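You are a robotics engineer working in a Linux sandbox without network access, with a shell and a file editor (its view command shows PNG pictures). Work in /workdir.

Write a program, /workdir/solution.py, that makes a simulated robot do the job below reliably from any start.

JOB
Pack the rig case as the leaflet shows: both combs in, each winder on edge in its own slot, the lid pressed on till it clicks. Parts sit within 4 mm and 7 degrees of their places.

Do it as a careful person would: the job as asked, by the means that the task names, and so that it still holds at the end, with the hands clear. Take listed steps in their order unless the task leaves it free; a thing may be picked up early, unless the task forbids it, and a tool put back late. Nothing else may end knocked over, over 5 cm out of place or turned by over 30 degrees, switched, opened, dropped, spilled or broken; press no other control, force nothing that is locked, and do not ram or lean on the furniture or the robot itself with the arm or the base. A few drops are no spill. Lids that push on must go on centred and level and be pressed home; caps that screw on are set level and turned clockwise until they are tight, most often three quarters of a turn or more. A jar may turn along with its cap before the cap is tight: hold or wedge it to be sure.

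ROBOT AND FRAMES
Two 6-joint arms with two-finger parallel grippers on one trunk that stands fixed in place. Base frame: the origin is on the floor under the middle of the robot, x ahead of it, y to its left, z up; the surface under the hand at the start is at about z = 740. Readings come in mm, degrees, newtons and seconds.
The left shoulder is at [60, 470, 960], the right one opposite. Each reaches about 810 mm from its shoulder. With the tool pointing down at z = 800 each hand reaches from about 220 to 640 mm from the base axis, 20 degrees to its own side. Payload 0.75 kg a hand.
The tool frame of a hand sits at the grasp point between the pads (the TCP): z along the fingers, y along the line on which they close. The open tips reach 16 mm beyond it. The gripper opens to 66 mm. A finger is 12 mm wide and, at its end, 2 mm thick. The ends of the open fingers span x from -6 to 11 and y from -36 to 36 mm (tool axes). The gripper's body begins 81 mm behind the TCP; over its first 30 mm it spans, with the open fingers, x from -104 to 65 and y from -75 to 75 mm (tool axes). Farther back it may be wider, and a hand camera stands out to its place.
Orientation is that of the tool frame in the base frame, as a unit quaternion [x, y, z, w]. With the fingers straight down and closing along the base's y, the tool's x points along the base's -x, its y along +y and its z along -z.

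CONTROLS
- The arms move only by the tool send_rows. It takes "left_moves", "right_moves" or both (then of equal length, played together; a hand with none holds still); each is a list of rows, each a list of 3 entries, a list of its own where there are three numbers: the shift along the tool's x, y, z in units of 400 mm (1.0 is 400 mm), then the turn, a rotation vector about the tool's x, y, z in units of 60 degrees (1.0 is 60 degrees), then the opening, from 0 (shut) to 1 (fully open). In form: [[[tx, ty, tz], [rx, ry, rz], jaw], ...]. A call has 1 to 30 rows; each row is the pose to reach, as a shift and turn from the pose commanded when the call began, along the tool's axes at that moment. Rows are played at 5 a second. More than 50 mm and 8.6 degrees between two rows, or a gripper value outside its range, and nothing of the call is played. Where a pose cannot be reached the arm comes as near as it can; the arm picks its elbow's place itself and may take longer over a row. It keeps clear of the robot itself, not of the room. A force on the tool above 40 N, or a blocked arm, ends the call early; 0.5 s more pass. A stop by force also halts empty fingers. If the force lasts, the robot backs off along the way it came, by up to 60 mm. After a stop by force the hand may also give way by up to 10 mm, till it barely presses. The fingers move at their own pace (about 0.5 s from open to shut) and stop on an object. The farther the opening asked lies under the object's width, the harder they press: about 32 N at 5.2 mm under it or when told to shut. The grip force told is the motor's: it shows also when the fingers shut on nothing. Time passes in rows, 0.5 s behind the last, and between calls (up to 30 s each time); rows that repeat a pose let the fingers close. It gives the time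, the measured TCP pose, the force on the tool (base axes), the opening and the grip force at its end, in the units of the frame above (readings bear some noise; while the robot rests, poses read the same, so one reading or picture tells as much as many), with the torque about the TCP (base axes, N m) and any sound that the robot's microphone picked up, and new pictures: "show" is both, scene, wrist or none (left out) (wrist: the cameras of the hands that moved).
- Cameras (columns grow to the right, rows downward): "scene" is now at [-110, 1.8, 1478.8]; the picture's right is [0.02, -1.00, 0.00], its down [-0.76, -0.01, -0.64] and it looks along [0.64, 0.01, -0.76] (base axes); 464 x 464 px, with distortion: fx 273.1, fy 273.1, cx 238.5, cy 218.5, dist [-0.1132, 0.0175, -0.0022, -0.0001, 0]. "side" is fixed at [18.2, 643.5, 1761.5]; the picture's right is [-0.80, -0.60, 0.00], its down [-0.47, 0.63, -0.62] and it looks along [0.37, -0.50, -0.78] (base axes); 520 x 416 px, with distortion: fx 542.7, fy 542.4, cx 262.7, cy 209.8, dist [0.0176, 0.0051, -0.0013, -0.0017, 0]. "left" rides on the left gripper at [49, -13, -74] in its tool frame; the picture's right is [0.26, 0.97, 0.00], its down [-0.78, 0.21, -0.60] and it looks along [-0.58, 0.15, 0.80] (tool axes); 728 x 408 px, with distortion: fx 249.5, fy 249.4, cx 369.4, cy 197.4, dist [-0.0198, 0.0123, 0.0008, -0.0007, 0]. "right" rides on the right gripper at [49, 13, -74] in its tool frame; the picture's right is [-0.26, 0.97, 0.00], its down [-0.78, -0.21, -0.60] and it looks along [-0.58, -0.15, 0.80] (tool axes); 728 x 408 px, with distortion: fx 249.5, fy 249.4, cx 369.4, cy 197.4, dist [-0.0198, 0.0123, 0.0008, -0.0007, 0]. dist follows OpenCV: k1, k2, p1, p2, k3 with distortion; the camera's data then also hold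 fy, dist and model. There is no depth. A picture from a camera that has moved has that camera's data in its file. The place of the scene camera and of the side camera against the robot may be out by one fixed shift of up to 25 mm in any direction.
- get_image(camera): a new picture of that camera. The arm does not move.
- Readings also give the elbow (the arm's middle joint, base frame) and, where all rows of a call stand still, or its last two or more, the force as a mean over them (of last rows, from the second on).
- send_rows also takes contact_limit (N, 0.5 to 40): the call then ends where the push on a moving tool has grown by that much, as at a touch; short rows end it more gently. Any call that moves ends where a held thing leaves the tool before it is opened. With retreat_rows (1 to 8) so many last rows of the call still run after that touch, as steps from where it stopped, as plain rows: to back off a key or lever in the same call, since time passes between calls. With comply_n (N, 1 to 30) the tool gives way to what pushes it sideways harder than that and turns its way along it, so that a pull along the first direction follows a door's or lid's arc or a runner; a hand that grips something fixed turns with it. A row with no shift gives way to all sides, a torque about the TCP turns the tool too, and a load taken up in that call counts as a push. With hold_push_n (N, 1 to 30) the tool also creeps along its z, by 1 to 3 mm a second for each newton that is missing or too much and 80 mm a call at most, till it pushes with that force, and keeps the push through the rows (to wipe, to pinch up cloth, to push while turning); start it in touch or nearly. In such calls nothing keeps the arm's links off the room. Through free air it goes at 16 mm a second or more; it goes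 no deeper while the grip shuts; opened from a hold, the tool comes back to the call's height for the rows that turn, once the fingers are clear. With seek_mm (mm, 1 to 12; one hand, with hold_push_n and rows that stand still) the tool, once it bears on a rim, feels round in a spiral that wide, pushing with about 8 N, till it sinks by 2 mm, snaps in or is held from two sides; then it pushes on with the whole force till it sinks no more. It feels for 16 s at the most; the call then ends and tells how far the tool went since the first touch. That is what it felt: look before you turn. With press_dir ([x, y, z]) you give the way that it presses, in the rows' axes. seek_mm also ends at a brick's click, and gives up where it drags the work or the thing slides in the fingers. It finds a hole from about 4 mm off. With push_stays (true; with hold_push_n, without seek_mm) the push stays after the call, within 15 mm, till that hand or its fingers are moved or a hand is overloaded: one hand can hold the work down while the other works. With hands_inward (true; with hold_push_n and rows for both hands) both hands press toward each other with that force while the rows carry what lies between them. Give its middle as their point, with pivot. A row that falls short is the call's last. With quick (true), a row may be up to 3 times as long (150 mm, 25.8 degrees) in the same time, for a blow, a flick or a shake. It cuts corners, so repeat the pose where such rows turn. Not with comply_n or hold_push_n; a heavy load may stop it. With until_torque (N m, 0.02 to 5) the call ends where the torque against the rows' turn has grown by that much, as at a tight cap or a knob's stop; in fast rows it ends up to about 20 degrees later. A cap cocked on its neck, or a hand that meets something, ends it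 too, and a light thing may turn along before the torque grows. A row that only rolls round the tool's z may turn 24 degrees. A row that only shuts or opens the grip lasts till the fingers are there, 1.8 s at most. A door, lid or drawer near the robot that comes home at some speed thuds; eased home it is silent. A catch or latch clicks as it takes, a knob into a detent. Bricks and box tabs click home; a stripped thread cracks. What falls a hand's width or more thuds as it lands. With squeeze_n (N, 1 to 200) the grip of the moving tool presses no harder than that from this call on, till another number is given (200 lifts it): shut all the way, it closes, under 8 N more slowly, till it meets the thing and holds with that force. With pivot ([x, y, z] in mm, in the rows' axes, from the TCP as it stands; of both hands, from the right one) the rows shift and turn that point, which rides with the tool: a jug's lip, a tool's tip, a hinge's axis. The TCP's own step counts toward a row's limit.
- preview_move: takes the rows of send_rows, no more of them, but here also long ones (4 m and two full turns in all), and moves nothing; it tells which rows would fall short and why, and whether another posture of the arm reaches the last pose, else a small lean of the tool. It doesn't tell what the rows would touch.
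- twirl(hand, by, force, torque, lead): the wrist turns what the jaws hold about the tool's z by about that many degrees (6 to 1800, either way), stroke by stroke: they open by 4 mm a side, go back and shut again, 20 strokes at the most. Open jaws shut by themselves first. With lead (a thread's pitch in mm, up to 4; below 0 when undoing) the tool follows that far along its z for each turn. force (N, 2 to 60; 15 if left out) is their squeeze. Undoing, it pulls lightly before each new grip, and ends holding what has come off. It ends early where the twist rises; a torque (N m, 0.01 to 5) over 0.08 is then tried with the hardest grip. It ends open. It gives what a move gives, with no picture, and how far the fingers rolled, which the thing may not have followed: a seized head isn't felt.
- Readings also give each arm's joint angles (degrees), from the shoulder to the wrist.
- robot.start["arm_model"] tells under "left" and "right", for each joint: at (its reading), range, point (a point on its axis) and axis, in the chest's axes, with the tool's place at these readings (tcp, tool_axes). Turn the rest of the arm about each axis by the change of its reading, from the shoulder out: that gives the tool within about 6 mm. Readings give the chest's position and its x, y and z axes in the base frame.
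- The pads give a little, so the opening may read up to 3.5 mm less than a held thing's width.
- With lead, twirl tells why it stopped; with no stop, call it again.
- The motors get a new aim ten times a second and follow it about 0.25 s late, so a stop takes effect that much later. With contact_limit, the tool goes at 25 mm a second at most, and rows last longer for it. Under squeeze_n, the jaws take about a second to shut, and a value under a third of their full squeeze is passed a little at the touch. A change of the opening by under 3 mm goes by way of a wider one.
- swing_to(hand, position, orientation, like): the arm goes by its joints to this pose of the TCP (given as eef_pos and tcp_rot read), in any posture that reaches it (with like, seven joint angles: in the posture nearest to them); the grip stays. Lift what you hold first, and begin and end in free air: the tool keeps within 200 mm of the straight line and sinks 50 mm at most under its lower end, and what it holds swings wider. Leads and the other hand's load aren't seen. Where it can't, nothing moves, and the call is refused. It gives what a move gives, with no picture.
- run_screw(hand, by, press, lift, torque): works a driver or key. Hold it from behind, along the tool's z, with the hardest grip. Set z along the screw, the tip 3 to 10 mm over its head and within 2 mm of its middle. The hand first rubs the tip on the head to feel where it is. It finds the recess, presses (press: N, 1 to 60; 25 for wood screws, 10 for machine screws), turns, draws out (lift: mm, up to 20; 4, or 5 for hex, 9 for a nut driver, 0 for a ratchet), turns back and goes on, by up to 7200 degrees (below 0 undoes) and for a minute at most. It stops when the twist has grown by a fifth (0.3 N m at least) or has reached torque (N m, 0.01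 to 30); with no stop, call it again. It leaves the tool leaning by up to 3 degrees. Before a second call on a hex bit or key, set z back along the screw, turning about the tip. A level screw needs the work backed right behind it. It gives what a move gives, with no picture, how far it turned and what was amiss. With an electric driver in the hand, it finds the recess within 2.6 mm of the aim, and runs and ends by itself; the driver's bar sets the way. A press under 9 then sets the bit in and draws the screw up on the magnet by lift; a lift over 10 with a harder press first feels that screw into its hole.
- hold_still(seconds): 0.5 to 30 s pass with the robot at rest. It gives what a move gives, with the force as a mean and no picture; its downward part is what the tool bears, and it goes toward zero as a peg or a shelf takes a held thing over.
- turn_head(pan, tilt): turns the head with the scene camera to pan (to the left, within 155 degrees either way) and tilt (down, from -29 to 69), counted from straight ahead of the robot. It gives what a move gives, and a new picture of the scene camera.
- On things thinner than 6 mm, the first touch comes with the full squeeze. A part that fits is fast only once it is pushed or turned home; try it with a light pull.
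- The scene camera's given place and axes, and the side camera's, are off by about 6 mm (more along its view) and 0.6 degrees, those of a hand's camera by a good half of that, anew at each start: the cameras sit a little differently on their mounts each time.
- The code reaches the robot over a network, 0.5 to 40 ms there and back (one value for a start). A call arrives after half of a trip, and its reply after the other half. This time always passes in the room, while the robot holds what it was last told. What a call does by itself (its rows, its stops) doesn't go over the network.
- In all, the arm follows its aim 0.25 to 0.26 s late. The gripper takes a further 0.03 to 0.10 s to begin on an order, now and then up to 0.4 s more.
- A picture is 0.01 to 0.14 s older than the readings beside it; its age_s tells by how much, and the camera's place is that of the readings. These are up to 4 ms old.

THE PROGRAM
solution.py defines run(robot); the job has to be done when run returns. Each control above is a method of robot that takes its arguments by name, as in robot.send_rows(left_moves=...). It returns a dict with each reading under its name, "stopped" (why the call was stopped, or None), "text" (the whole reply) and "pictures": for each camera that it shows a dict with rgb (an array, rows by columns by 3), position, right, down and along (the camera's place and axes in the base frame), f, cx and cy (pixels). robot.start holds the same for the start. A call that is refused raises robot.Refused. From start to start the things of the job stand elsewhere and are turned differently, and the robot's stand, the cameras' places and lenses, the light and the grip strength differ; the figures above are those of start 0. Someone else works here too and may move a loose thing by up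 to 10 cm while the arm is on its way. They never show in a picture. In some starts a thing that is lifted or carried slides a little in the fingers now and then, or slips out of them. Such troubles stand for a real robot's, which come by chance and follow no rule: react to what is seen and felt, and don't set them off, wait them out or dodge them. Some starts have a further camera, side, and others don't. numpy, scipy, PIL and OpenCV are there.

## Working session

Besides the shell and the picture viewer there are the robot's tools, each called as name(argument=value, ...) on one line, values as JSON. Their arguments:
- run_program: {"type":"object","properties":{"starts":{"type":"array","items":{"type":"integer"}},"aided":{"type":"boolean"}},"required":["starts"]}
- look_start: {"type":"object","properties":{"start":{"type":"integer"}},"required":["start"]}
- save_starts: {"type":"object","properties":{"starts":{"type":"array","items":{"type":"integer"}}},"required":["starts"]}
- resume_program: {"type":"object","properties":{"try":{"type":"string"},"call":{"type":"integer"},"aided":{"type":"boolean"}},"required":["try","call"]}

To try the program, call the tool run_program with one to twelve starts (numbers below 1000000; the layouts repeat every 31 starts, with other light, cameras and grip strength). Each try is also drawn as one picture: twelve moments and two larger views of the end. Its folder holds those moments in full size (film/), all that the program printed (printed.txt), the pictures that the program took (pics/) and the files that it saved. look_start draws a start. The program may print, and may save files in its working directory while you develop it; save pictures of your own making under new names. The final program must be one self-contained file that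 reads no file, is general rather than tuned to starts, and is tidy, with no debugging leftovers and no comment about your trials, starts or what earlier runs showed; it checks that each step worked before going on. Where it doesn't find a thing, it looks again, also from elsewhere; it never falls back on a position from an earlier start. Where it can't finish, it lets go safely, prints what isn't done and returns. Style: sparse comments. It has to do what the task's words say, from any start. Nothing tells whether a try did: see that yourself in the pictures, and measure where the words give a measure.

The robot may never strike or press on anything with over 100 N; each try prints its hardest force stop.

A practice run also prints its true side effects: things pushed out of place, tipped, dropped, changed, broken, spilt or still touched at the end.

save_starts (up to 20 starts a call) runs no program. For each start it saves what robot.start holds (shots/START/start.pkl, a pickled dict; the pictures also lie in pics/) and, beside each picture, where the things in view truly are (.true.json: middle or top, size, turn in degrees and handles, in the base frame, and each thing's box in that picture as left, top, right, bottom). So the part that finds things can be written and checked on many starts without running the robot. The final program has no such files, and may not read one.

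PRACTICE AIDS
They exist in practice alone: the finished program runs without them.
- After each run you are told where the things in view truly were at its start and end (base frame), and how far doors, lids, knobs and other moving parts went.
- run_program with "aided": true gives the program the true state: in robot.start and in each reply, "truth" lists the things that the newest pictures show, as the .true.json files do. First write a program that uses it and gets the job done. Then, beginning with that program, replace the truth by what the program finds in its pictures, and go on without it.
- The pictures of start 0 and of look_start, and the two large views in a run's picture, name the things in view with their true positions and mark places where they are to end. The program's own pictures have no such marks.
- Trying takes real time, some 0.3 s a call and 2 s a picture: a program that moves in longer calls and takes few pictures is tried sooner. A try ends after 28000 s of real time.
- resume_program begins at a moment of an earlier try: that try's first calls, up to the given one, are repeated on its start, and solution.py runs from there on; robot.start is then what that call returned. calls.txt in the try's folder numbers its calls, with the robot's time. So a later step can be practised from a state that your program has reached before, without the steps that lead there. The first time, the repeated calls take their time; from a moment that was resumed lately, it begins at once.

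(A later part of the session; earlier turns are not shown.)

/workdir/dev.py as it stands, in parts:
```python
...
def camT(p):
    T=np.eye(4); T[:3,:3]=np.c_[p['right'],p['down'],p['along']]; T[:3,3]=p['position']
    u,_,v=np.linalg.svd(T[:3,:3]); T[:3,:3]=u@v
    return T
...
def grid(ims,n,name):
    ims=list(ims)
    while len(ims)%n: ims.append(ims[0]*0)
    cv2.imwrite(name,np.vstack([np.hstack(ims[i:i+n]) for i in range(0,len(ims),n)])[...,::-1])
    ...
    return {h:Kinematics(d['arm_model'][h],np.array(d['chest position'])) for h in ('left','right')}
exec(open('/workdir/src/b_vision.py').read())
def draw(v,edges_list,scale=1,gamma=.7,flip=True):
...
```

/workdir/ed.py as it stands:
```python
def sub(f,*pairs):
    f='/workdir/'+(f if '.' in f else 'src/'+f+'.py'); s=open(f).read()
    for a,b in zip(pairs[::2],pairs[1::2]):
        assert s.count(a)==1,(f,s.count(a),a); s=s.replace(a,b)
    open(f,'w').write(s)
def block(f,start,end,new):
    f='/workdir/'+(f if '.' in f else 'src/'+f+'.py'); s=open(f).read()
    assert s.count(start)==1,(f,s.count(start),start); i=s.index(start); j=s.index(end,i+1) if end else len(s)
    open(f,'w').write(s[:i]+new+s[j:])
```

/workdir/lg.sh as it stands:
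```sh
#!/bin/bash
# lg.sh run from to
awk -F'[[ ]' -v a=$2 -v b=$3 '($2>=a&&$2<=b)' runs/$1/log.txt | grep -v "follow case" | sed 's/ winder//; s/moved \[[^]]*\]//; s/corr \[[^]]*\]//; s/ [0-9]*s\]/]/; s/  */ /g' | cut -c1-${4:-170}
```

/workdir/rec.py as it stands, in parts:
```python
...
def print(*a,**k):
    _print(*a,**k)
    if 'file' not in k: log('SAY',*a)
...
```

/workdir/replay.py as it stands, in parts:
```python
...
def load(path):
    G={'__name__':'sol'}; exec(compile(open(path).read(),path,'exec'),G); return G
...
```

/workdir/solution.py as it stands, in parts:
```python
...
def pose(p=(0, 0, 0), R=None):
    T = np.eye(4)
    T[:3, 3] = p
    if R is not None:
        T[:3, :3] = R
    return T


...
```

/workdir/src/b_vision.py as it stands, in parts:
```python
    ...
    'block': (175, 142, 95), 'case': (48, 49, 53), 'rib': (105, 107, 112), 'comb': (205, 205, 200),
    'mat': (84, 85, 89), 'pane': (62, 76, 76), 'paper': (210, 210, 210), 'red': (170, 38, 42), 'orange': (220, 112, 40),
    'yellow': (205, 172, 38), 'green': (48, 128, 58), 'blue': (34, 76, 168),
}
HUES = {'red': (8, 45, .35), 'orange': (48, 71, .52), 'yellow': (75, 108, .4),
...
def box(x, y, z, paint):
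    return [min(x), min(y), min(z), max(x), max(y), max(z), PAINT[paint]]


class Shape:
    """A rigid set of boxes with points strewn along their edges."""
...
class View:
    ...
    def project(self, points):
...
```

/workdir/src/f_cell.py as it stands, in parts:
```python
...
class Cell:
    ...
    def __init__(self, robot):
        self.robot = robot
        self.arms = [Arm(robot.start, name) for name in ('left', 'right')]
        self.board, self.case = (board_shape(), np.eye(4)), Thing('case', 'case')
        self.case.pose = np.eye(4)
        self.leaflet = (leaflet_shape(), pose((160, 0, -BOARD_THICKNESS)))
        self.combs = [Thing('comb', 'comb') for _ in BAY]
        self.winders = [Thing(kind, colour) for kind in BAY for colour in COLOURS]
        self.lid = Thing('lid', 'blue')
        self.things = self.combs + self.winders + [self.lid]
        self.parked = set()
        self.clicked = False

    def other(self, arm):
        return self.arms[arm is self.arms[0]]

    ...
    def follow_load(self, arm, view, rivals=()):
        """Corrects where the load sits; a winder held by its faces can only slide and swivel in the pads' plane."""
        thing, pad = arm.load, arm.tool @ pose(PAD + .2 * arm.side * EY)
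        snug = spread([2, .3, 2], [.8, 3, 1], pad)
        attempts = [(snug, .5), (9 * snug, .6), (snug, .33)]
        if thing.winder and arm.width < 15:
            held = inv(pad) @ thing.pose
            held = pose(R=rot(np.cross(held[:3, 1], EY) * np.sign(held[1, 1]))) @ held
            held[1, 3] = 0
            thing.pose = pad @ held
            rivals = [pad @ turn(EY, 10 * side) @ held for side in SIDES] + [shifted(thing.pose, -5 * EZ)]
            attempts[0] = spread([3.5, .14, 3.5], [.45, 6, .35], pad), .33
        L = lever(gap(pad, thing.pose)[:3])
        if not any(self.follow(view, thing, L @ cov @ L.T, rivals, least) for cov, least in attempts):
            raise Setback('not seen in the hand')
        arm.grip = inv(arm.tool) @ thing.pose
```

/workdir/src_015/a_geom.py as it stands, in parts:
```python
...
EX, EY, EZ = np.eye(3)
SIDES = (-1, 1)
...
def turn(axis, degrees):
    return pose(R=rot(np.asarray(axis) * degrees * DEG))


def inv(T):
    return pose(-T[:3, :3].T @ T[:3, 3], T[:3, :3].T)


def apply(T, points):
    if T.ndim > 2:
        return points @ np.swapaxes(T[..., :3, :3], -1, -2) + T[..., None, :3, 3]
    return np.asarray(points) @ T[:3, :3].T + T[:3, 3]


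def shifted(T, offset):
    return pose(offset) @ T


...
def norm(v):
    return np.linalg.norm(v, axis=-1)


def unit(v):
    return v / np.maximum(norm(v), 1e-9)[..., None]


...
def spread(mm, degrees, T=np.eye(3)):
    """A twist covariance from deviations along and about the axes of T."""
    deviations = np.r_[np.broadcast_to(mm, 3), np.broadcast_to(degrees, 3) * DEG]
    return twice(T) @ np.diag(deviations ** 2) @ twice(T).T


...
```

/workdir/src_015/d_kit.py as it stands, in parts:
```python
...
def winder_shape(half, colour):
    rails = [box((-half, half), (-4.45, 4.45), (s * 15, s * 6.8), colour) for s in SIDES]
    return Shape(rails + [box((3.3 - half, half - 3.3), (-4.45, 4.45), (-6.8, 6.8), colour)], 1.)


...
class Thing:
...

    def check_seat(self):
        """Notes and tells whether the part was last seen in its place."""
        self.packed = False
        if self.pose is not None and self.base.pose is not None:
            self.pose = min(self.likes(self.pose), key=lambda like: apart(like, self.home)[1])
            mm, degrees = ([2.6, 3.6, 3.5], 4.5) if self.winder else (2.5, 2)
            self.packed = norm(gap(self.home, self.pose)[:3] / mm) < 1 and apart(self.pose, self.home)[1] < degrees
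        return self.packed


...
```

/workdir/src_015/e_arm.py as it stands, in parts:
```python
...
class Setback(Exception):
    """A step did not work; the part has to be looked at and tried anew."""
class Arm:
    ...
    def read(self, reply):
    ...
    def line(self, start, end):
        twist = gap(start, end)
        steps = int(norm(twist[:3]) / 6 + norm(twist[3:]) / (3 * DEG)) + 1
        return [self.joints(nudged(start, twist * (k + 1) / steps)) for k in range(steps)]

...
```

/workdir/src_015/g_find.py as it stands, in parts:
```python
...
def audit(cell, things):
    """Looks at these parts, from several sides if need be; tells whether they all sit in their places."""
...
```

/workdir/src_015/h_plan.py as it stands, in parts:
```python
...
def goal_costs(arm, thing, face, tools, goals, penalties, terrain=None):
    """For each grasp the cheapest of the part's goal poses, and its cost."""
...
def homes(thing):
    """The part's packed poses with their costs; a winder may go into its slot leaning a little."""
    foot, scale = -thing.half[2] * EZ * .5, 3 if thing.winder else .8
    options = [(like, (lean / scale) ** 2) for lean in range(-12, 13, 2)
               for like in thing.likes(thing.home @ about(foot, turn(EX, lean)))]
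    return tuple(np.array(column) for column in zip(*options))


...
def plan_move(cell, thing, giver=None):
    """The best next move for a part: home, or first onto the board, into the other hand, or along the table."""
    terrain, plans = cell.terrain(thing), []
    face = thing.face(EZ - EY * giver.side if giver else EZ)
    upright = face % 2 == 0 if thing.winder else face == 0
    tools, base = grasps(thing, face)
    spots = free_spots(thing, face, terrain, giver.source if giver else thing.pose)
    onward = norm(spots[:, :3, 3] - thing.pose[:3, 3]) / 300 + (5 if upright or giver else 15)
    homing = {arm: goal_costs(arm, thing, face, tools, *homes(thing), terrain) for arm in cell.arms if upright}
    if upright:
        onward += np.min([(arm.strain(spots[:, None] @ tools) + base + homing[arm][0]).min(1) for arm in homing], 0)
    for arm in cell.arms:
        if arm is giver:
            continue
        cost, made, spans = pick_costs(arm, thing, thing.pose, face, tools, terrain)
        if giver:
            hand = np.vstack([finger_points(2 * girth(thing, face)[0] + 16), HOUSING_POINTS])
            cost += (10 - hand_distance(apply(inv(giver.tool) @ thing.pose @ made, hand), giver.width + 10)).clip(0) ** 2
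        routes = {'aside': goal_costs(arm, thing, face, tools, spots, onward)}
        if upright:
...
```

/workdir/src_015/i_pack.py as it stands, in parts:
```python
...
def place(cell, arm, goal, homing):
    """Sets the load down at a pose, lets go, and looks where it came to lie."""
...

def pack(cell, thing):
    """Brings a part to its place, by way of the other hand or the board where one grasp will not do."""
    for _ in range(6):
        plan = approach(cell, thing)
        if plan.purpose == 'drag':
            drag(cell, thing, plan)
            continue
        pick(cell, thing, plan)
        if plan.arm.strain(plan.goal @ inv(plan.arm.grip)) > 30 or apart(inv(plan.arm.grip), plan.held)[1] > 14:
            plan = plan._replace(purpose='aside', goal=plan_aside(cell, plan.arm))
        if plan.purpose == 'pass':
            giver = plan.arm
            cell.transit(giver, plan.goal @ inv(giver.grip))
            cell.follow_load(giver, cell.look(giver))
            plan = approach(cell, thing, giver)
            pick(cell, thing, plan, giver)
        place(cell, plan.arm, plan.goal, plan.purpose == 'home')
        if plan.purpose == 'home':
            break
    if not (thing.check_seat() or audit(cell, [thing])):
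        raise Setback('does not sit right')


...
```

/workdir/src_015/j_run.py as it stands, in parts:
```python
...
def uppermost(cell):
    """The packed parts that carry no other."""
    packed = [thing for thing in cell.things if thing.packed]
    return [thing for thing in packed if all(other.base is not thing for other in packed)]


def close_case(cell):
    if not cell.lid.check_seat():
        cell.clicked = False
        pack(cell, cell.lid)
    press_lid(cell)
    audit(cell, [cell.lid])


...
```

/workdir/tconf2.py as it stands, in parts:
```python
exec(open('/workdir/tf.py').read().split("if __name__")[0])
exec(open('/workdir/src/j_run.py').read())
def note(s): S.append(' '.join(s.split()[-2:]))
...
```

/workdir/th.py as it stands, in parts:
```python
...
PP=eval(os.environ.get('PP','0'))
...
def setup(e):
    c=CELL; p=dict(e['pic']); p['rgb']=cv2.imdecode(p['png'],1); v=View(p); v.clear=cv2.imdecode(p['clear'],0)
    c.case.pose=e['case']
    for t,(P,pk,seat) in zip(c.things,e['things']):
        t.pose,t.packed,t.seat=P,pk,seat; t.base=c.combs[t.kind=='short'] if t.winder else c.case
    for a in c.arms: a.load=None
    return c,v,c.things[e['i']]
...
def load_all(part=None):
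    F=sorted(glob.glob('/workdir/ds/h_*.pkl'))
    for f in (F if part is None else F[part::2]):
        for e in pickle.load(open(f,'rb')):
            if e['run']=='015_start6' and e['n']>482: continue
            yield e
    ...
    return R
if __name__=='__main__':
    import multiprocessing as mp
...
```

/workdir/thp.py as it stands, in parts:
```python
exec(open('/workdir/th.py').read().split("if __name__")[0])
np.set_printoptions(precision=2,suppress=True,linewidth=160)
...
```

View /workdir/v/a.png

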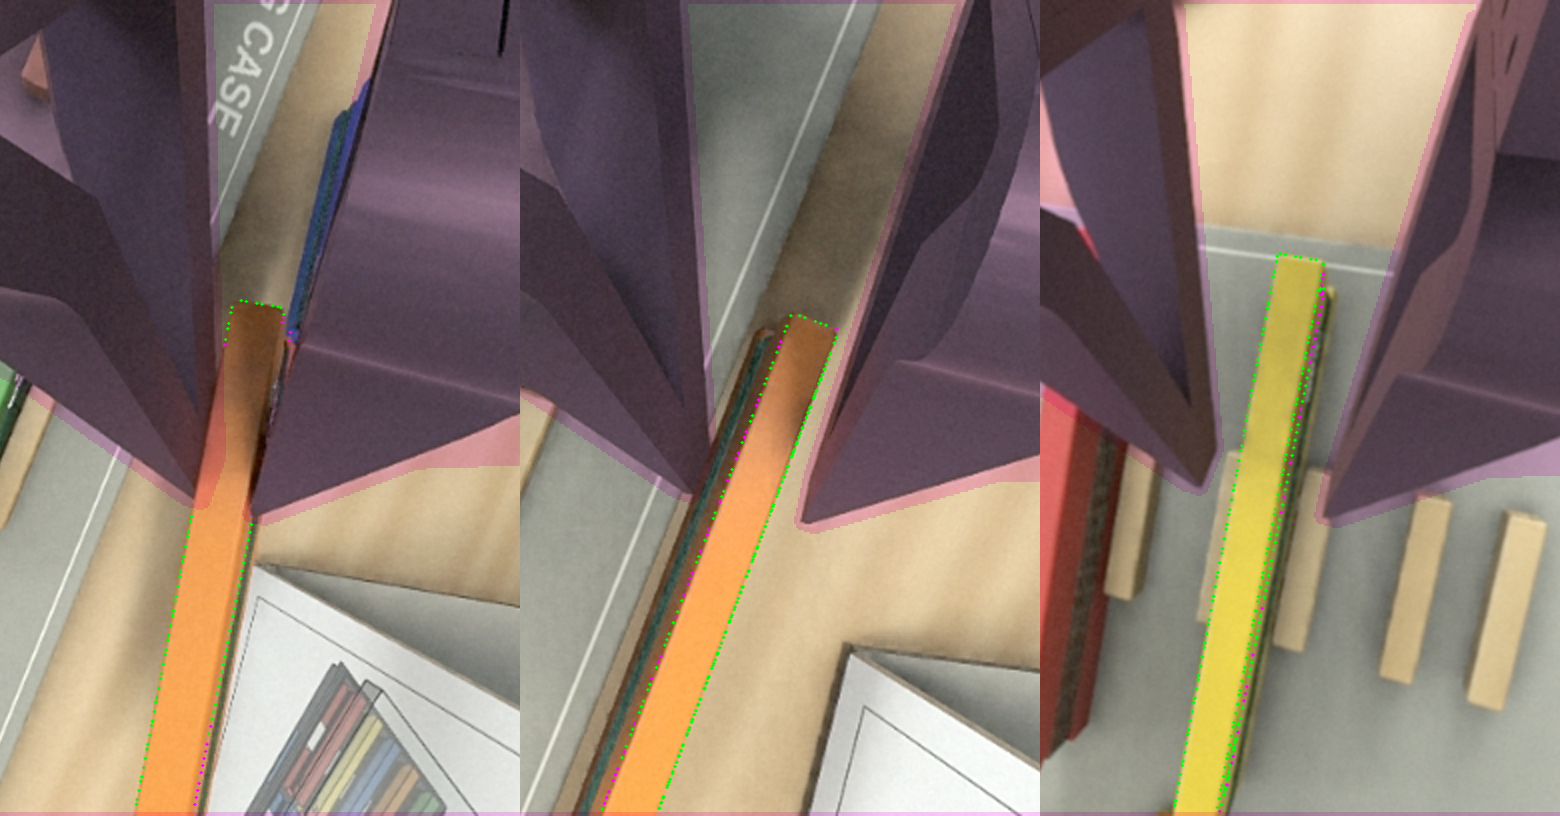

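```bash
cd /workdir && export OMP_NUM_THREADS=1 && cat > /tmp/t.py <<'E'
exec(open('/workdir/th.py').read().split("if __name__")[0])
ims=[];seen=set()
for e in load_all():
    if e['kind']!='free' or not 2<=e['i']<12 or e['after'] is None: continue
    T=e['after']; eye=apply(inv(T),e['pic']['position']); s=abs(unit(eye)[1])
    key=(e['i'],s>.8)
    if norm(eye)>125 or s<.4 or key in seen: continue
    seen.add(key); c,v,x=setup(e)
    X,Z=np.meshgrid(np.arange(-70,70,.2),np.arange(-17,17,.2)); P=apply(T,np.stack([X,0*X+4.45*np.sign(eye[1]),Z],-1))
    im=cv2.remap(v.rgb,v.project(P).astype(np.float32),None,cv2.INTER_CUBIC).clip(0,255).astype(np.uint8)
    for z in range(-15,16,5): cv2.line(im,(0,85+5*z),(12,85+5*z),(255,255,255),1)
    cv2.putText(im,'%.2f'%s,(20,15),0,.5,(255,255,255),1); ims.append(im)
    p=im[:,300:500].mean((1,2)); print(x.name,round(s,2),p[45:126:4].round().astype(int),im[80:90,300:500].mean((0,1)).round(),im[30:45,300:500].mean((0,1)).round())
    if len(ims)==12: break
import dev; dev.grid(ims,2,'v/a.png')
E
PP="(1,1,0)" python3 /tmp/t.py
```

```text
long yellow winder 0.98 [120 119 118 116 115  69 119  41 118  42 109  68  91  95  59 105  98  97
  96  95  94] [100.  89.  31.] [173. 148.  45.]
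long blue winder 0.99 [71 72 72 72 72 72 51 70 55 68 61 62 67 56 72 54 76 78 80 80 82] [40. 60. 90.] [ 44.  64. 106.]
short blue winder 0.98 [147 147 146 146 145 112 135 109 134 113 128 120 120 128 112 137 144 146
 146 147 147] [ 77. 114. 167.] [ 93. 133. 216.]
long orange winder 0.95 [122 122 122 122 122 118  95 111 101 103 108  95 114  91 115  91 118 117
 118 117 117] [150.  96.  64.] [194. 112.  62.]
short red winder 0.97 [ 97  97  97  97  96  88  86  83  87  81  88  80  88  80  87  84 106  96
  95  95  94] [123.  65.  63.] [167.  62.  62.]
short red winder 0.71 [62 62 62 62 62 57 57 54 56 53 57 54 56 53 55 63 67 61 61 61 61] [85. 41. 38.] [117.  35.  33.]
short orange winder 0.99 [155 155 155 154 154 138 126 129 133 121 138 117 139 116 138 120 147 152
 152 152 152] [191. 117.  72.] [249. 143.  75.]
short yellow winder 0.98 [151 151 153 153 158  98 156  89 160  96 155 112 142 134 122 152 168 169
 169 169 170] [159. 147.  58.] [210. 185.  60.]
short green winder 0.98 [95 95 95 95 95 94 65 89 76 78 88 66 96 60 97 68 94 96 95 95 95] [ 57. 111.  70.] [ 70. 138.  76.]
```

View /workdir/v/a.png

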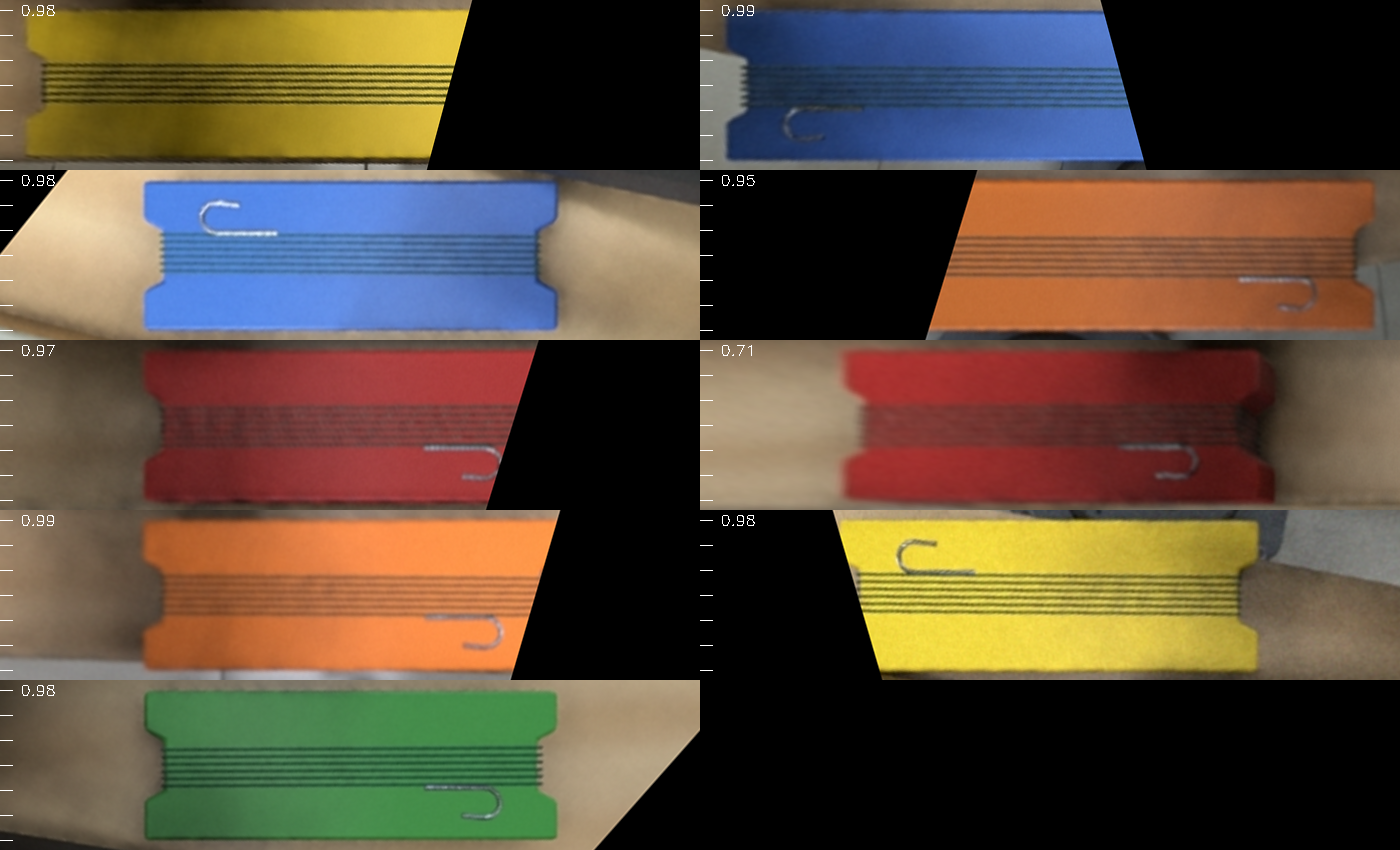

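```bash
cd /workdir && export OMP_NUM_THREADS=1 && PYTHONPATH=. python3 - <<'E'
from ed import *
sub('src/b_vision.py','''    'mat': (84, 85, 89), 'pane': (62, 76, 76), 'paper': (210, 210, 210), 'red': (170, 38, 42), 'orange': (220, 112, 40),
    'yellow': (205, 172, 38), 'green': (48, 128, 58), 'blue': (34, 76, 168),
''','''    'mat': (84, 85, 89), 'pane': (62, 76, 76), 'paper': (210, 210, 210), 'twine': (50, 68, 56),
    'red': (170, 38, 42), 'orange': (220, 112, 40), 'yellow': (205, 172, 38), 'green': (48, 128, 58),
    'blue': (34, 76, 168),
''')
sub('src/d_kit.py','''    return Shape(rails + [box((3.3 - half, half - 3.3), (-4.45, 4.45), (-6.8, 6.8), colour)], 1.)''',
'''    core = box((3.3 - half, half - 3.3), (-4.45, 4.45), (-6.8, 6.8), colour)
    return Shape(rails + [core, box((3.1 - half, half - 3.1), (-PP[3], PP[3]), (-4.1, 4.1), 'twine')], 1.)''')
E
for p in "(1,1,0,4.5)" "(1,4,0,4.5)" "(1,4,0,4.75)" "(1,1,0,4.75)" "(.4,4,1,4.75)"; do echo $p; PP=$p N=0 python3 th.py free w | grep new; PP=$p N=0 python3 th.py load w | grep new; PP=$p N=0 python3 th.py load w 7 | grep new; done
```

```text
(1,1,0,4.5)
winder new n 763 lost 16 mean [0.04 0.15 0.39 0.89] rms [0.5  0.62 0.79 1.71] >2.5mm 16 >4mm 5 >4deg 21
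winder new n 629 lost 0 mean [-0.1   0.04 -0.12  0.19] rms [0.55 0.87 0.94 1.11] >2.5mm 30 >4mm 8 >4deg 6
winder new n 307 lost 0 mean [-0.1  -0.03  0.16  0.41] rms [0.5  0.86 0.96 1.28] >2.5mm 16 >4mm 4 >4deg 6
(1,4,0,4.5)
winder new n 763 lost 72 mean [-0.18  0.12  0.38  1.62] rms [0.65 0.6  0.81 2.42] >2.5mm 16 >4mm 6 >4deg 41
winder new n 629 lost 0 mean [-0.11  0.06 -0.1   0.15] rms [0.49 0.86 1.1  1.01] >2.5mm 28 >4mm 9 >4deg 5
winder new n 307 lost 0 mean [-0.1  -0.01  0.23  0.33] rms [0.48 0.87 0.98 1.19] >2.5mm 17 >4mm 3 >4deg 4
(1,4,0,4.75)
winder new n 763 lost 124 mean [-0.11  0.11  0.44  1.63] rms [0.64 0.6  0.85 2.43] >2.5mm 18 >4mm 5 >4deg 41
winder new n 629 lost 0 mean [-0.08  0.04 -0.04  0.14] rms [0.46 0.77 0.92 0.94] >2.5mm 20 >4mm 4 >4deg 1
winder new n 307 lost 0 mean [-0.07 -0.05  0.29  0.26] rms [0.46 0.81 1.04 1.15] >2.5mm 17 >4mm 7 >4deg 5
(1,1,0,4.75)
winder new n 763 lost 24 mean [0.   0.14 0.46 1.25] rms [0.57 0.61 0.84 2.05] >2.5mm 17 >4mm 5 >4deg 22
winder new n 629 lost 0 mean [-0.1   0.03 -0.07  0.18] rms [0.47 0.76 0.79 1.07] >2.5mm 18 >4mm 5 >4deg 4
winder new n 307 lost 0 mean [-0.08 -0.03  0.22  0.37] rms [0.48 0.83 1.   1.31] >2.5mm 18 >4mm 4 >4deg 5
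(.4,4,1,4.75)
winder new n 763 lost 119 mean [-0.11  0.12  0.45  1.59] rms [0.63 0.6  0.86 2.43] >2.5mm 19 >4mm 6 >4deg 45
winder new n 629 lost 0 mean [-0.07  0.07 -0.03  0.16] rms [0.47 0.75 0.96 1.02] >2.5mm 17 >4mm 3 >4deg 4
winder new n 307 lost 0 mean [-0.07 -0.03  0.27  0.31] rms [0.47 0.8  1.02 1.19] >2.5mm 16 >4mm 5 >4deg 5
```

```bash
cd /workdir && export OMP_NUM_THREADS=1 && cp src_015/d_kit.py src/d_kit.py && PYTHONPATH=. python3 - <<'E'
from ed import *
sub('src/f_cell.py',''' + [shifted(thing.pose, -5 * EZ)]''','','spread([3.5, .14, 3.5], [.45, 6, .35], pad)','spread(*PP[3], pad)')
E
for p in "(1,1,0,([3.5,.14,3.5],[.45,6,.35]))" "(1,1,0,([3,.15,3],[.5,4.5,.35]))" "(1,1,1,([3,.15,3],[.5,4.5,.35]))" "(.6,2,1,([3,.15,3],[.5,4.5,.35]))" "(.4,4,1,([3,.15,3],[.5,4.5,.35]))" ; do echo $p; PP=$p N=0 python3 th.py load w | grep new; PP=$p N=0 python3 th.py load w 7 | grep new; done;  PP="(1,1,0,([3,.15,3],[.5,4.5,.35]))" N=20 python3 th.py load w
```

```text
(1,1,0,([3.5,.14,3.5],[.45,6,.35]))
winder new n 629 lost 0 mean [-0.11  0.02 -0.02  0.18] rms [0.48 0.82 0.74 1.06] >2.5mm 19 >4mm 4 >4deg 3
winder new n 307 lost 0 mean [-0.1  -0.04  0.32  0.43] rms [0.5  0.9  1.   1.34] >2.5mm 20 >4mm 4 >4deg 5
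(1,1,0,([3,.15,3],[.5,4.5,.35]))
winder new n 629 lost 0 mean [-0.1   0.05 -0.01  0.19] rms [0.46 0.78 0.75 1.13] >2.5mm 17 >4mm 2 >4deg 7
winder new n 307 lost 0 mean [-0.1  -0.11  0.5   0.51] rms [0.5  1.08 1.16 1.5 ] >2.5mm 29 >4mm 8 >4deg 7
(1,1,1,([3,.15,3],[.5,4.5,.35]))
winder new n 629 lost 0 mean [-0.1   0.06 -0.01  0.18] rms [0.47 0.84 0.73 1.13] >2.5mm 19 >4mm 3 >4deg 6
winder new n 307 lost 0 mean [-0.1  -0.08  0.52  0.59] rms [0.48 1.08 1.21 1.75] >2.5mm 28 >4mm 8 >4deg 9
(.6,2,1,([3,.15,3],[.5,4.5,.35]))
winder new n 629 lost 0 mean [-0.1   0.03 -0.01  0.15] rms [0.47 0.73 0.7  1.08] >2.5mm 13 >4mm 2 >4deg 5
winder new n 307 lost 0 mean [-0.09 -0.06  0.49  0.47] rms [0.45 0.95 1.12 1.36] >2.5mm 24 >4mm 8 >4deg 4
(.4,4,1,([3,.15,3],[.5,4.5,.35]))
winder new n 629 lost 0 mean [-0.1   0.02 -0.02  0.16] rms [0.46 0.72 0.71 1.01] >2.5mm 12 >4mm 2 >4deg 6
winder new n 307 lost 0 mean [-0.09 -0.1   0.44  0.43] rms [0.47 0.89 1.08 1.47] >2.5mm 19 >4mm 5 >4deg 6
winder old n 629 lost 3 mean [-0.06  0.07  0.19 -0.24] rms [0.53 1.   1.12 1.77] >2.5mm 39 >4mm 16 >4deg 18
winder new n 629 lost 0 mean [-0.1   0.05 -0.01  0.19] rms [0.46 0.78 0.75 1.13] >2.5mm 17 >4mm 2 >4deg 7
014_start24 191 long blue wi [ -1.8   3.7   3.7 -12.3] [ 0.2  2.5  2.7 -1.9]
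014_start27 500 short orange [-0.4 -0.2  0.4 -1. ] [-0.4  0.2  2.4  7.4]
014_start27 548 short green  [-0.4 -0.7 -0.3 -1.5] [-0.3 -1.1  1.   5.6]
014_start27 591 short blue w [-0.4  0.   3.8 -0.4] [-0.6 -0.6  3.4  1. ]
015_start0 136 long green w [-0.1  0.3 -1.8  0.5] [-0.2  1.5 -3.4  0.7]
015_start10 151 long orange  [-0.1  0.6 -0.  -2.1] [ 0.7  2.1 -4.8 -1.6]
015_start10 153 long orange  [-1.   0.2 -0.1 -1.7] [-1.3  1.2 -3.5  1. ]
015_start10 155 long orange  [-0.2  0.6  0.  -1.2] [-0.5  1.3 -3.1  1.3]
015_start4 452 short blue w [ 0.5  0.6  1.1 -1.3] [ 0.3  2.7 -2.6 -0.7]
014_start23 277 long yellow  [1.5 0.1 0.7 5.1] [-3.2  1.7 -1.5 -2. ]
014_start26 522 short blue w [ 0.  -0.4  2.8 -0.7] [ 0.3  0.6 -4.1  7.7]
014_start26 524 short blue w [ 0.5 -1.1  2.3  1.2] [ 0.8  0.3 -2.7  6.2]
```

```bash
cd /workdir && export OMP_NUM_THREADS=1 && cp src_015/b_vision.py src/b_vision.py && PYTHONPATH=. python3 - <<'E'
from ed import *
sub('src/f_cell.py','''[pad @ turn(EY, 10 * side) @ held for side in SIDES]''','[shifted(pad @ turn(EY, a) @ held, -z * EZ) for a, z in PP[0]]','PP[3]','PP[1]')
E
for p in "([(-10,0),(10,0),(0,4)],([2,.15,2],[.5,3,.35]))" "([(a,z) for a in (-10,-5,0,5,10) for z in (0,4) if a or z],([2,.15,2],[.5,3,.35]))" "([(a,z) for a in (-8,0,8) for z in (0,4) if a or z],([2.5,.15,2.5],[.5,3,.35]))"  "([(a,z) for a in (-10,-5,0,5,10) for z in (0,4) if a or z],([1.5,.15,1.5],[.5,2,.35]))" "([(a,0) for a in (-12,-6,6,12)],([3.2,.15,3.2],[.5,3,.35]))"; do echo $p; PP=$p N=0 python3 th.py load w | grep new; PP=$p N=0 python3 th.py load w 7 | grep new; done
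```

```text
([(-10,0),(10,0),(0,4)],([2,.15,2],[.5,3,.35]))
winder new n 629 lost 0 mean [-0.11  0.05 -0.04  0.13] rms [0.47 0.79 0.76 1.21] >2.5mm 24 >4mm 3 >4deg 10
winder new n 307 lost 0 mean [-0.11 -0.04  0.75  0.94] rms [0.54 1.07 1.69 2.12] >2.5mm 45 >4mm 13 >4deg 16
([(a,z) for a in (-10,-5,0,5,10) for z in (0,4) if a or z],([2,.15,2],[.5,3,.35]))
winder new n 629 lost 0 mean [-0.11  0.04 -0.11  0.2 ] rms [0.47 0.79 0.85 1.16] >2.5mm 31 >4mm 5 >4deg 7
winder new n 307 lost 0 mean [-0.11 -0.04  0.42  0.58] rms [0.52 1.   1.22 1.52] >2.5mm 25 >4mm 2 >4deg 9
([(a,z) for a in (-8,0,8) for z in (0,4) if a or z],([2.5,.15,2.5],[.5,3,.35]))
winder new n 629 lost 0 mean [-0.11  0.04 -0.1   0.16] rms [0.47 0.82 0.87 1.17] >2.5mm 24 >4mm 2 >4deg 9
winder new n 307 lost 0 mean [-0.11  0.02  0.3   0.58] rms [0.52 0.98 1.08 1.56] >2.5mm 25 >4mm 2 >4deg 12
([(a,z) for a in (-10,-5,0,5,10) for z in (0,4) if a or z],([1.5,.15,1.5],[.5,2,.35]))
winder new n 629 lost 0 mean [-0.11  0.03 -0.14  0.12] rms [0.47 0.79 0.92 1.17] >2.5mm 33 >4mm 4 >4deg 9
winder new n 307 lost 0 mean [-0.11 -0.02  0.4   0.74] rms [0.53 1.01 1.39 1.79] >2.5mm 37 >4mm 5 >4deg 15
([(a,0) for a in (-12,-6,6,12)],([3.2,.15,3.2],[.5,3,.35]))
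winder new n 629 lost 0 mean [-0.09  0.04 -0.01  0.19] rms [0.66 0.84 0.73 1.29] >2.5mm 21 >4mm 3 >4deg 9
winder new n 307 lost 0 mean [-0.11 -0.06  0.39  0.71] rms [0.5  1.1  1.12 1.7 ] >2.5mm 29 >4mm 7 >4deg 12
```

```bash
cd /workdir && export OMP_NUM_THREADS=1 && PYTHONPATH=. python3 - <<'E'
from ed import *
sub('src/f_cell.py','[shifted(pad @ turn(EY, a) @ held, -z * EZ) for a, z in PP[0]]','''[pad @ turn(EY, 10 * side) @ held for side in SIDES]''','*PP[1]','[3.5, .14, 3.5], [.45, 6, .35]',
'''        self.case.pose = np.eye(4)
''','''        self.case.pose, self.case.packed = np.eye(4), True
''')
sub('src/d_kit.py','''if self.pose is not None and self.base.pose is not None:''','''if self.pose is not None and self.base.packed:''',
'''    def check_seat(self):''','''    def hinders(self, other):
        """Whether this part lies loose on the other, or in the other's place."""
        if self is other or self.packed or self.pose is None:
            return False
        places = [other.home] + [other.pose] * bool(self.pose[2, 3] > other.pose[2, 3] + 5)
        return any((abs(apply(inv(T) @ self.pose, self.hull)) < other.half + 2).all(1).any() for T in places)

    def check_seat(self):''')
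sub('src/h_plan.py','''    homing = {arm: goal_costs(arm, thing, face, tools, *homes(thing), terrain) for arm in cell.arms if upright}
    if upright:
''','''    homeward = upright and thing.base.packed
    homing = {arm: goal_costs(arm, thing, face, tools, *homes(thing), terrain) for arm in cell.arms if homeward}
    if homeward:
''','''        if upright:
            routes['home'] = homing[arm]
        elif not giver:''','''        if homeward:
            routes['home'] = homing[arm]
        elif not (upright or giver):''')
sub('src/i_pack.py','''    """Brings a part to its place, by way of the other hand or the board where one grasp will not do."""''',
'''    """Brings a part to its place, if need be by way of the other hand or the board; aside if its comb is not in."""''',
'''        if plan.purpose == 'home':
            break
''','''        if plan.purpose == 'home':
            break
        if not thing.base.packed:
            return
''')
sub('src/j_run.py','''                pack(cell, thing)
        except''','''                for part in [winder for winder in cell.winders if winder.hinders(thing)] + [thing]:
                    pack(cell, part)
        except''')
E
cat mk.sh; cat > res.py <<'E'


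_run2=run
def run(robot):
    class R:
        Refused=robot.Refused
        def __getattr__(s,n): return getattr(robot,n)
    r=R(); r.start=dict(robot.start); print(sorted(k for k in r.start if not k.startswith(('left','right'))), list(r.start['pictures']))
    P={}
    for h in ('left','right'): P[h]=robot.get_image(camera=h)['pictures'][h]
    r.start['pictures']=P
    if 'arm_model' not in r.start: r.start['arm_model']=ARM_MODEL
    _run2(r)
E
python3 -c "
import pickle;print('ARM_MODEL=',pickle.load(open('shots/6/start.pkl','rb'))['arm_model'])" >> res.py; ./mk.sh res.py; tail -c 300 solution.py; sed -n 540,548p runs/015_start6/calls.txt | cut -c1-120
```

```text
#!/bin/bash
# mk.sh [extra files] : dev build
cd /workdir; (echo "import os; os.environ['OMP_NUM_THREADS']=os.environ['OPENBLAS_NUM_THREADS']='1'"; cat src/*.py "$@" rec.py) > solution.py; python3 -m py_compile solution.py
rap(globals(),'plan_move',_plan)
def HOOK(*a): pass
cv2.setNumThreads(1)
_run=run
def run(robot):
    try: _run(Rec(robot))
    except Exception:
        log(traceback.format_exc()); print('CRASH',traceback.format_exc()[-300:])
    log('cpu',time.process_time(),{k:round(v,1) for k,v in _T.items()})
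540 823.7 s send_rows
541 824.7 s send_rows
542 825.7 s send_rows
543 826.6 s send_rows
544 828.4 s send_rows
545 829.5 s send_rows
546 831.8 s send_rows
547 832.6 s send_rows
548 836.4 s send_rows
```

```bash
cd /workdir && cat >> res.py <<'E'
_prep=prepare
def prepare(cell):
    _prep(cell)
    for t in cell.things: t.check_seat()
    print([t.name for t in cell.things if not t.packed])
E
./mk.sh res.py
```

```text
(no output)
```

resume_program(try="015_start6", call=545, aided=true)

```text
start 6: the program ran to its end; ended at 2469 s after 846 calls; force stops 0; side effects: none; picture: runs/016_start6/film.png
truly, at the start (base frame, mm): slotted comb middle [364.0, 39.0, 760.0], turned -149.0 degrees; long red winder middle [474.0, 207.0, 767.0], turned -90.0 degrees; long yellow winder middle [520.0, 207.0, 767.0], turned -90.0 degrees; long blue winder middle [382.0, 207.0, 767.0], turned -90.0 degrees; long orange winder middle [566.0, 207.0, 767.0], turned -90.0 degrees; long green winder middle [428.0, 207.0, 767.0], turned -90.0 degrees; slotted comb middle [352.0, -181.0, 760.0], turned 28.0 degrees; short blue winder middle [662.0, 148.0, 745.0], turned 97.0 degrees; short green winder middle [577.0, 72.0, 767.0], turned -96.0 degrees; short orange winder middle [462.0, 85.0, 767.0], turned -90.0 degrees; short red winder middle [344.0, 215.0, 767.0], turned -86.0 degrees; short yellow winder middle [679.0, 226.0, 751.0], turned -135.0 degrees; case lid middle [452.0, -395.0, 777.0], turned 0.0 degrees; case kit board middle [482.0, -105.0, 750.0], turned -90.0 degrees; rig case middle [507.0, -105.0, 764.0], turned -90.0 degrees; red boot sock middle [527.0, 381.0, 743.0], its own corners (two of the hem, then the upper outer ends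) [[708.0, 337.0, 746.0], [533.0, 465.0, 741.0], [333.0, 366.0, 742.0], [370.0, 300.0, 746.0]], the middle of its top edge [555.0, 369.0, 742.0], 100% lying open
truly, at the end (base frame, mm): slotted comb middle [507.0, -60.0, 764.0], turned 90.0 degrees; long red winder middle [393.0, -45.0, 767.0], turned 90.0 degrees; long yellow winder middle [601.0, -314.0, 767.0], turned -91.0 degrees; long blue winder middle [507.0, -59.0, 774.0], turned -90.0 degrees; long orange winder middle [362.0, -45.0, 767.0], turned -90.0 degrees; long green winder middle [559.0, -58.0, 774.0], turned -90.0 degrees; slotted comb middle [483.0, -203.0, 776.0], turned -90.0 degrees; short blue winder middle [378.0, -218.0, 767.0], turned 92.0 degrees; short green winder middle [459.0, -171.0, 785.0], turned -87.0 degrees; short orange winder middle [363.0, 106.0, 767.0], turned -90.0 degrees; short red winder middle [510.0, -172.0, 779.0], turned -88.0 degrees; short yellow winder middle [557.0, -172.0, 773.0], turned -88.0 degrees; case lid middle [452.0, -395.0, 777.0], turned 0.0 degrees; red boot sock middle [527.0, 444.0, 745.0], its own corners (two of the hem, then the upper outer ends) [[708.0, 400.0, 748.0], [534.0, 528.0, 743.0], [334.0, 428.0, 743.0], [370.0, 365.0, 752.0]], the middle of its top edge [555.0, 433.0, 746.0], 100% lying open; red boot sock middle [527.0, 381.0, 743.0], its own corners (two of the hem, then the upper outer ends) [[708.0, 337.0, 746.0], [533.0, 465.0, 741.0], [333.0, 366.0, 742.0], [370.0, 300.0, 746.0]], the middle of its top edge [555.0, 369.0, 742.0], 100% lying open
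['arm_model', 'chest axes', 'chest position', 'head pan, tilt', 'pictures', 'stopped', 't', 'text', 'truth'] ['right']
['comb', 'comb', 'long red winder', 'long orange winder', 'long yellow winder', 'long green winder', 'long blue winder', 'short red winder', 'short orange winder', 'short yellow winder', 'short green winder', 'short blue winder', 'lid']
comb: not seen in the hand
comb: not where it was set down
comb: the fingers missed it
comb: not where it was
comb: out of reach
comb: slipped out of the fingers
comb: not where it was
comb: not seen between the fingers
comb: not where it was
Stopped: gave up on the comb. Not in place: comb, long red winder, long orange winder, long yellow winder, short red winder, short orange winder, short yellow winder, short green winder, short blue winder, lid. The lid is not pressed home.
```

```bash
cd /workdir && ./lg.sh 016_start6 0 2000 140 | grep -E "identify|PLAN|SAY|missing" | cut -c1-90 | awk '{k=$2" "$3; if (k=="identify comb") {c++; s=s" "$4} else {if (c) print "  comb:" s; c=0; s=""; print}}' | head -70
```

```text
[0] SAY ['arm_model', 'chest axes', 'chest position', 'head pan, tilt', 'pictures', 'stopp
[28] identify lid 0.70
  comb: 0.31 0.32 0.29 0.29 0.38 0.38 0.38 0.38 0.38 0.38 0.38 0.38 0.35 0.39 0.39 0.39 0.39 0.41 0.41 0.41 0.41 0.33 0.33 0.33
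[78] identify long red 0.66
[78] identify long orange 0.44
[81] identify long orange 0.72
[81] identify long yellow 0.83
[81] identify long green 0.83
[81] identify long blue 0.84
[81] identify short red 0.64
[81] identify short orange 0.62
[81] identify short yellow 0.79
[81] identify short green 0.70
[81] identify short blue 0.89
[81] SAY ['comb', 'comb', 'long red', 'long orange winder', 'long yellow winder', 'long gr
  comb: 0.42 0.42 0.42 0.43 0.43 0.42 0.41 0.41 0.69 0.00 0.00 0.00 0.00 0.00 0.00 0.00 0.00
[119] PLAN long red at [-52.8 47.4 22.1] right aside cost 5.41 face 0 pad [0. 0. 8.] pitch
[122] missing comb 980 354
  comb: 0.00 0.00 0.11 0.38 0.38 0.38 0.46 0.00 0.00 0.00 0.00 0.00 0.00 0.00 0.00 0.00 0.00
[153] PLAN long red at [-52.8 48. 22.4] right aside cost 5.32 face 0 pad [0. 0. 8.] pitch 
[174] PLAN long orange at [26.7 44.6 22.2] right aside cost 6.22 face 0 pad [0. 0. 8.] pit
[176] missing comb 1041 172
[176] missing short blue 153 79
  comb: 0.24 0.40 0.40 0.40 0.47 0.00 0.00 0.00 0.00 0.00 0.00 0.03 0.33 0.28 0.14 0.14 0.14 0.14
[211] identify short blue 0.88
[211] PLAN long orange at [26.3 45. 22.3] right aside cost 6.16 face 0 pad [0. 0. 8.] pitc
[232] PLAN long yellow at [-25.7 47.6 22.4] right aside cost 5.98 face 0 pad [0. 0. 8.] pi
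[234] missing comb 930 339
  comb: 0.00 0.00 0.00 0.00 0.34 0.58 0.00 0.00 0.00 0.00 0.00 0.00 0.00 0.00
[267] PLAN long yellow at [-24.7 47.8 22.5] right aside cost 7.11 face 0 pad [0. 0. 8.] pi
[289] PLAN long green at [51.6 46.5 22.4] right aside cost 5.25 face 0 pad [0. 0. 8.] pitc
[291] missing comb 666 5
[291] missing short green 102 41
  comb: 0.77 0.28 0.42 0.58
[299] identify short green 0.74
[299] PLAN long green at [53.4 46.8 22.5] right home cost 0.43 face 0 pad [0. 0. 8.] pitch
[325] PLAN long blue at [-0.5 46.6 22.4] right home cost 0.03 face 0 pad [0. 0. 8.] pitch 
[327] missing comb 1023 478
  comb: 0.45 0.45 0.45 0.31 0.31 0.50
[337] PLAN long blue at [0.8 47.1 22.6] right home cost 0.03 face 0 pad [0. 0. 8.] pitch 1
[363] PLAN short orange at [-34.4 -66.1 31.2] right aside cost 10.2 face 0 pad [24. 0. 8.]
[365] missing comb 789 241
[365] missing lid 190 36
[369] identify lid 0.70
  comb: 0.38 0.39 0.39 0.29 0.67
[379] PLAN short orange at [-33.4 -66.1 30.8] right aside cost 10.2 face 0 pad [24. 0. 8.]
[399] PLAN short green at [-57.9 -64.8 35.1] right aside cost 5.03 face 0 pad [0. 0. 8.] p
[401] missing comb 723 450
  comb: 0.00 0.00 0.23 0.43 0.49
[413] PLAN short green at [-59.2 -64. 35.9] right aside cost 5.03 face 0 pad [0. 0. 8.] pi
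[434] PLAN comb at [-0.1 45.8 12.5] right home cost 10.59 face 0 pad [-39. 0. 1.5] pitch 1
[438] missing comb 365 115
  comb: 0.56
[442] PLAN comb at [-0.2 45.6 12.5] right home cost 10.59 face 0 pad [-39. 0. 1.5] pitch 1
[455] SAY comb: not seen in the hand
[468] PLAN short red at [-7.7 -66.7 26.8] right aside cost 6.03 face 0 pad [0. 0. 8.] pitc
[472] missing comb 502 208
  comb: 0.52
[476] PLAN short red at [-8.3 -66.7 27.2] right aside cost 5.7 face 0 pad [0. 0. 8.] pitch
[497] PLAN short yellow at [21.5 -67.6 24. ] right aside cost 7.03 face 0 pad [0. 0. 8.] p
[499] missing comb 595 52
[499] missing lid 71 23
[503] identify lid 0.69
  comb: 0.00 0.00 0.19 0.38 0.38 0.38 0.38 0.45
[521] PLAN short yellow at [20.9 -67.2 23.9] right aside cost 8.74 face 0 pad [0. 0. 8.] p
[539] SAY comb: not where it was set down
[542] missing comb 675 237
  comb: 0.00 0.00 0.12 0.30 0.48
[552] identify short yellow 0.38
[554] identify short yellow 0.50
```

```bash
cd /workdir && export OMP_NUM_THREADS=1 && PYTHONPATH=. python3 - <<'E'
from ed import *
block('src/d_kit.py','    def hinders(','    def check_seat','''    def hinders(self, comb):
        """Whether this part lies in a loose comb or in its place."""
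        if comb.packed or self.packed or self.pose is None:
            return False
        zones = [(comb.home, (5, 5, 25))] + [(comb.pose, 1)] * (comb.pose is not None)
        return any((abs(apply(inv(T) @ self.pose, self.hull)) < comb.half + margin).all(1).any() for T, margin in zones)

''')
block('src/j_run.py','''            if thing.pose is None:
''','        except Setback as trouble:\n            print(f\'{thing','''            for winder in cell.winders:
                if thing.kind == 'comb' and winder.hinders(thing):
                    pack(cell, winder)
            if thing.pose is None:
                raise Setback('not found')
            if thing is cell.lid:
                checked = checked or audit(cell, cell.winders)
                if checked:
                    close_case(cell)
            elif not thing.packed and (tries[thing] == 1 or audit(cell, uppermost(cell))):
                checked = False
                pack(cell, thing)
''')
block('res.py','_prep=prepare',None,'''_gs=give_seats
def give_seats(cell,o):
    _gs(cell,o)
    for t in cell.things:
        if t.kind!='lid' and t.name!='short blue winder': t.pose,t.packed=t.home,True
    audit(cell,uppermost(cell)); audit(cell,uppermost(cell))
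_prep=prepare
def prepare(cell):
    _prep(cell)
    print([t.name for t in cell.things if not t.packed])
''')
E
./mk.sh res.py
```

```text
(no output)
```

resume_program(try="015_start6", call=545, aided=true)

```text
start 6: the program ran to its end; ended at 1605 s after 458 calls; force stops 0; side effects: none; picture: runs/017_start6/film.png
truly, at the start (base frame, mm): slotted comb middle [364.0, 39.0, 760.0], turned -149.0 degrees; long red winder middle [474.0, 207.0, 767.0], turned -90.0 degrees; long yellow winder middle [520.0, 207.0, 767.0], turned -90.0 degrees; long blue winder middle [382.0, 207.0, 767.0], turned -90.0 degrees; long orange winder middle [566.0, 207.0, 767.0], turned -90.0 degrees; long green winder middle [428.0, 207.0, 767.0], turned -90.0 degrees; slotted comb middle [352.0, -181.0, 760.0], turned 28.0 degrees; short blue winder middle [662.0, 148.0, 745.0], turned 97.0 degrees; short green winder middle [577.0, 72.0, 767.0], turned -96.0 degrees; short orange winder middle [462.0, 85.0, 767.0], turned -90.0 degrees; short red winder middle [344.0, 215.0, 767.0], turned -86.0 degrees; short yellow winder middle [679.0, 226.0, 751.0], turned -135.0 degrees; case lid middle [452.0, -395.0, 777.0], turned 0.0 degrees; case kit board middle [482.0, -105.0, 750.0], turned -90.0 degrees; rig case middle [507.0, -105.0, 764.0], turned -90.0 degrees; red boot sock middle [527.0, 381.0, 743.0], its own corners (two of the hem, then the upper outer ends) [[708.0, 337.0, 746.0], [533.0, 465.0, 741.0], [333.0, 366.0, 742.0], [370.0, 300.0, 746.0]], the middle of its top edge [555.0, 369.0, 742.0], 100% lying open
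truly, at the end (base frame, mm): slotted comb middle [507.0, -60.0, 764.0], turned 90.0 degrees; long red winder middle [455.0, -57.0, 774.0], turned 90.0 degrees; long yellow winder middle [481.0, -57.0, 774.0], turned -91.0 degrees; long blue winder middle [507.0, -58.0, 774.0], turned -92.0 degrees; long orange winder middle [533.0, -60.0, 774.0], turned -92.0 degrees; long green winder middle [559.0, -58.0, 774.0], turned -90.0 degrees; slotted comb middle [507.0, -174.0, 764.0], turned -90.0 degrees; short blue winder middle [455.0, -174.0, 774.0], turned -90.0 degrees; short green winder middle [482.0, -174.0, 774.0], turned 90.0 degrees; short orange winder middle [507.0, -175.0, 774.0], turned 90.0 degrees; short red winder middle [533.0, -174.0, 774.0], turned 90.0 degrees; short yellow winder middle [560.0, -174.0, 774.0], turned 91.0 degrees; case lid middle [508.0, -105.0, 795.0], turned -90.0 degrees; red boot sock middle [527.0, 444.0, 745.0], its own corners (two of the hem, then the upper outer ends) [[708.0, 400.0, 748.0], [534.0, 528.0, 743.0], [334.0, 428.0, 743.0], [370.0, 365.0, 752.0]], the middle of its top edge [555.0, 433.0, 746.0], 100% lying open; red boot sock middle [527.0, 381.0, 743.0], its own corners (two of the hem, then the upper outer ends) [[708.0, 337.0, 746.0], [533.0, 465.0, 741.0], [333.0, 366.0, 742.0], [370.0, 300.0, 746.0]], the middle of its top edge [555.0, 369.0, 742.0], 100% lying open
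['arm_model', 'chest axes', 'chest position', 'head pan, tilt', 'pictures', 'stopped', 't', 'text', 'truth'] ['right']
['comb', 'short red winder', 'short orange winder', 'short yellow winder', 'short green winder', 'short blue winder', 'lid']
comb: not where it was
comb: the arm fell short
The case is packed and its lid has clicked.
```

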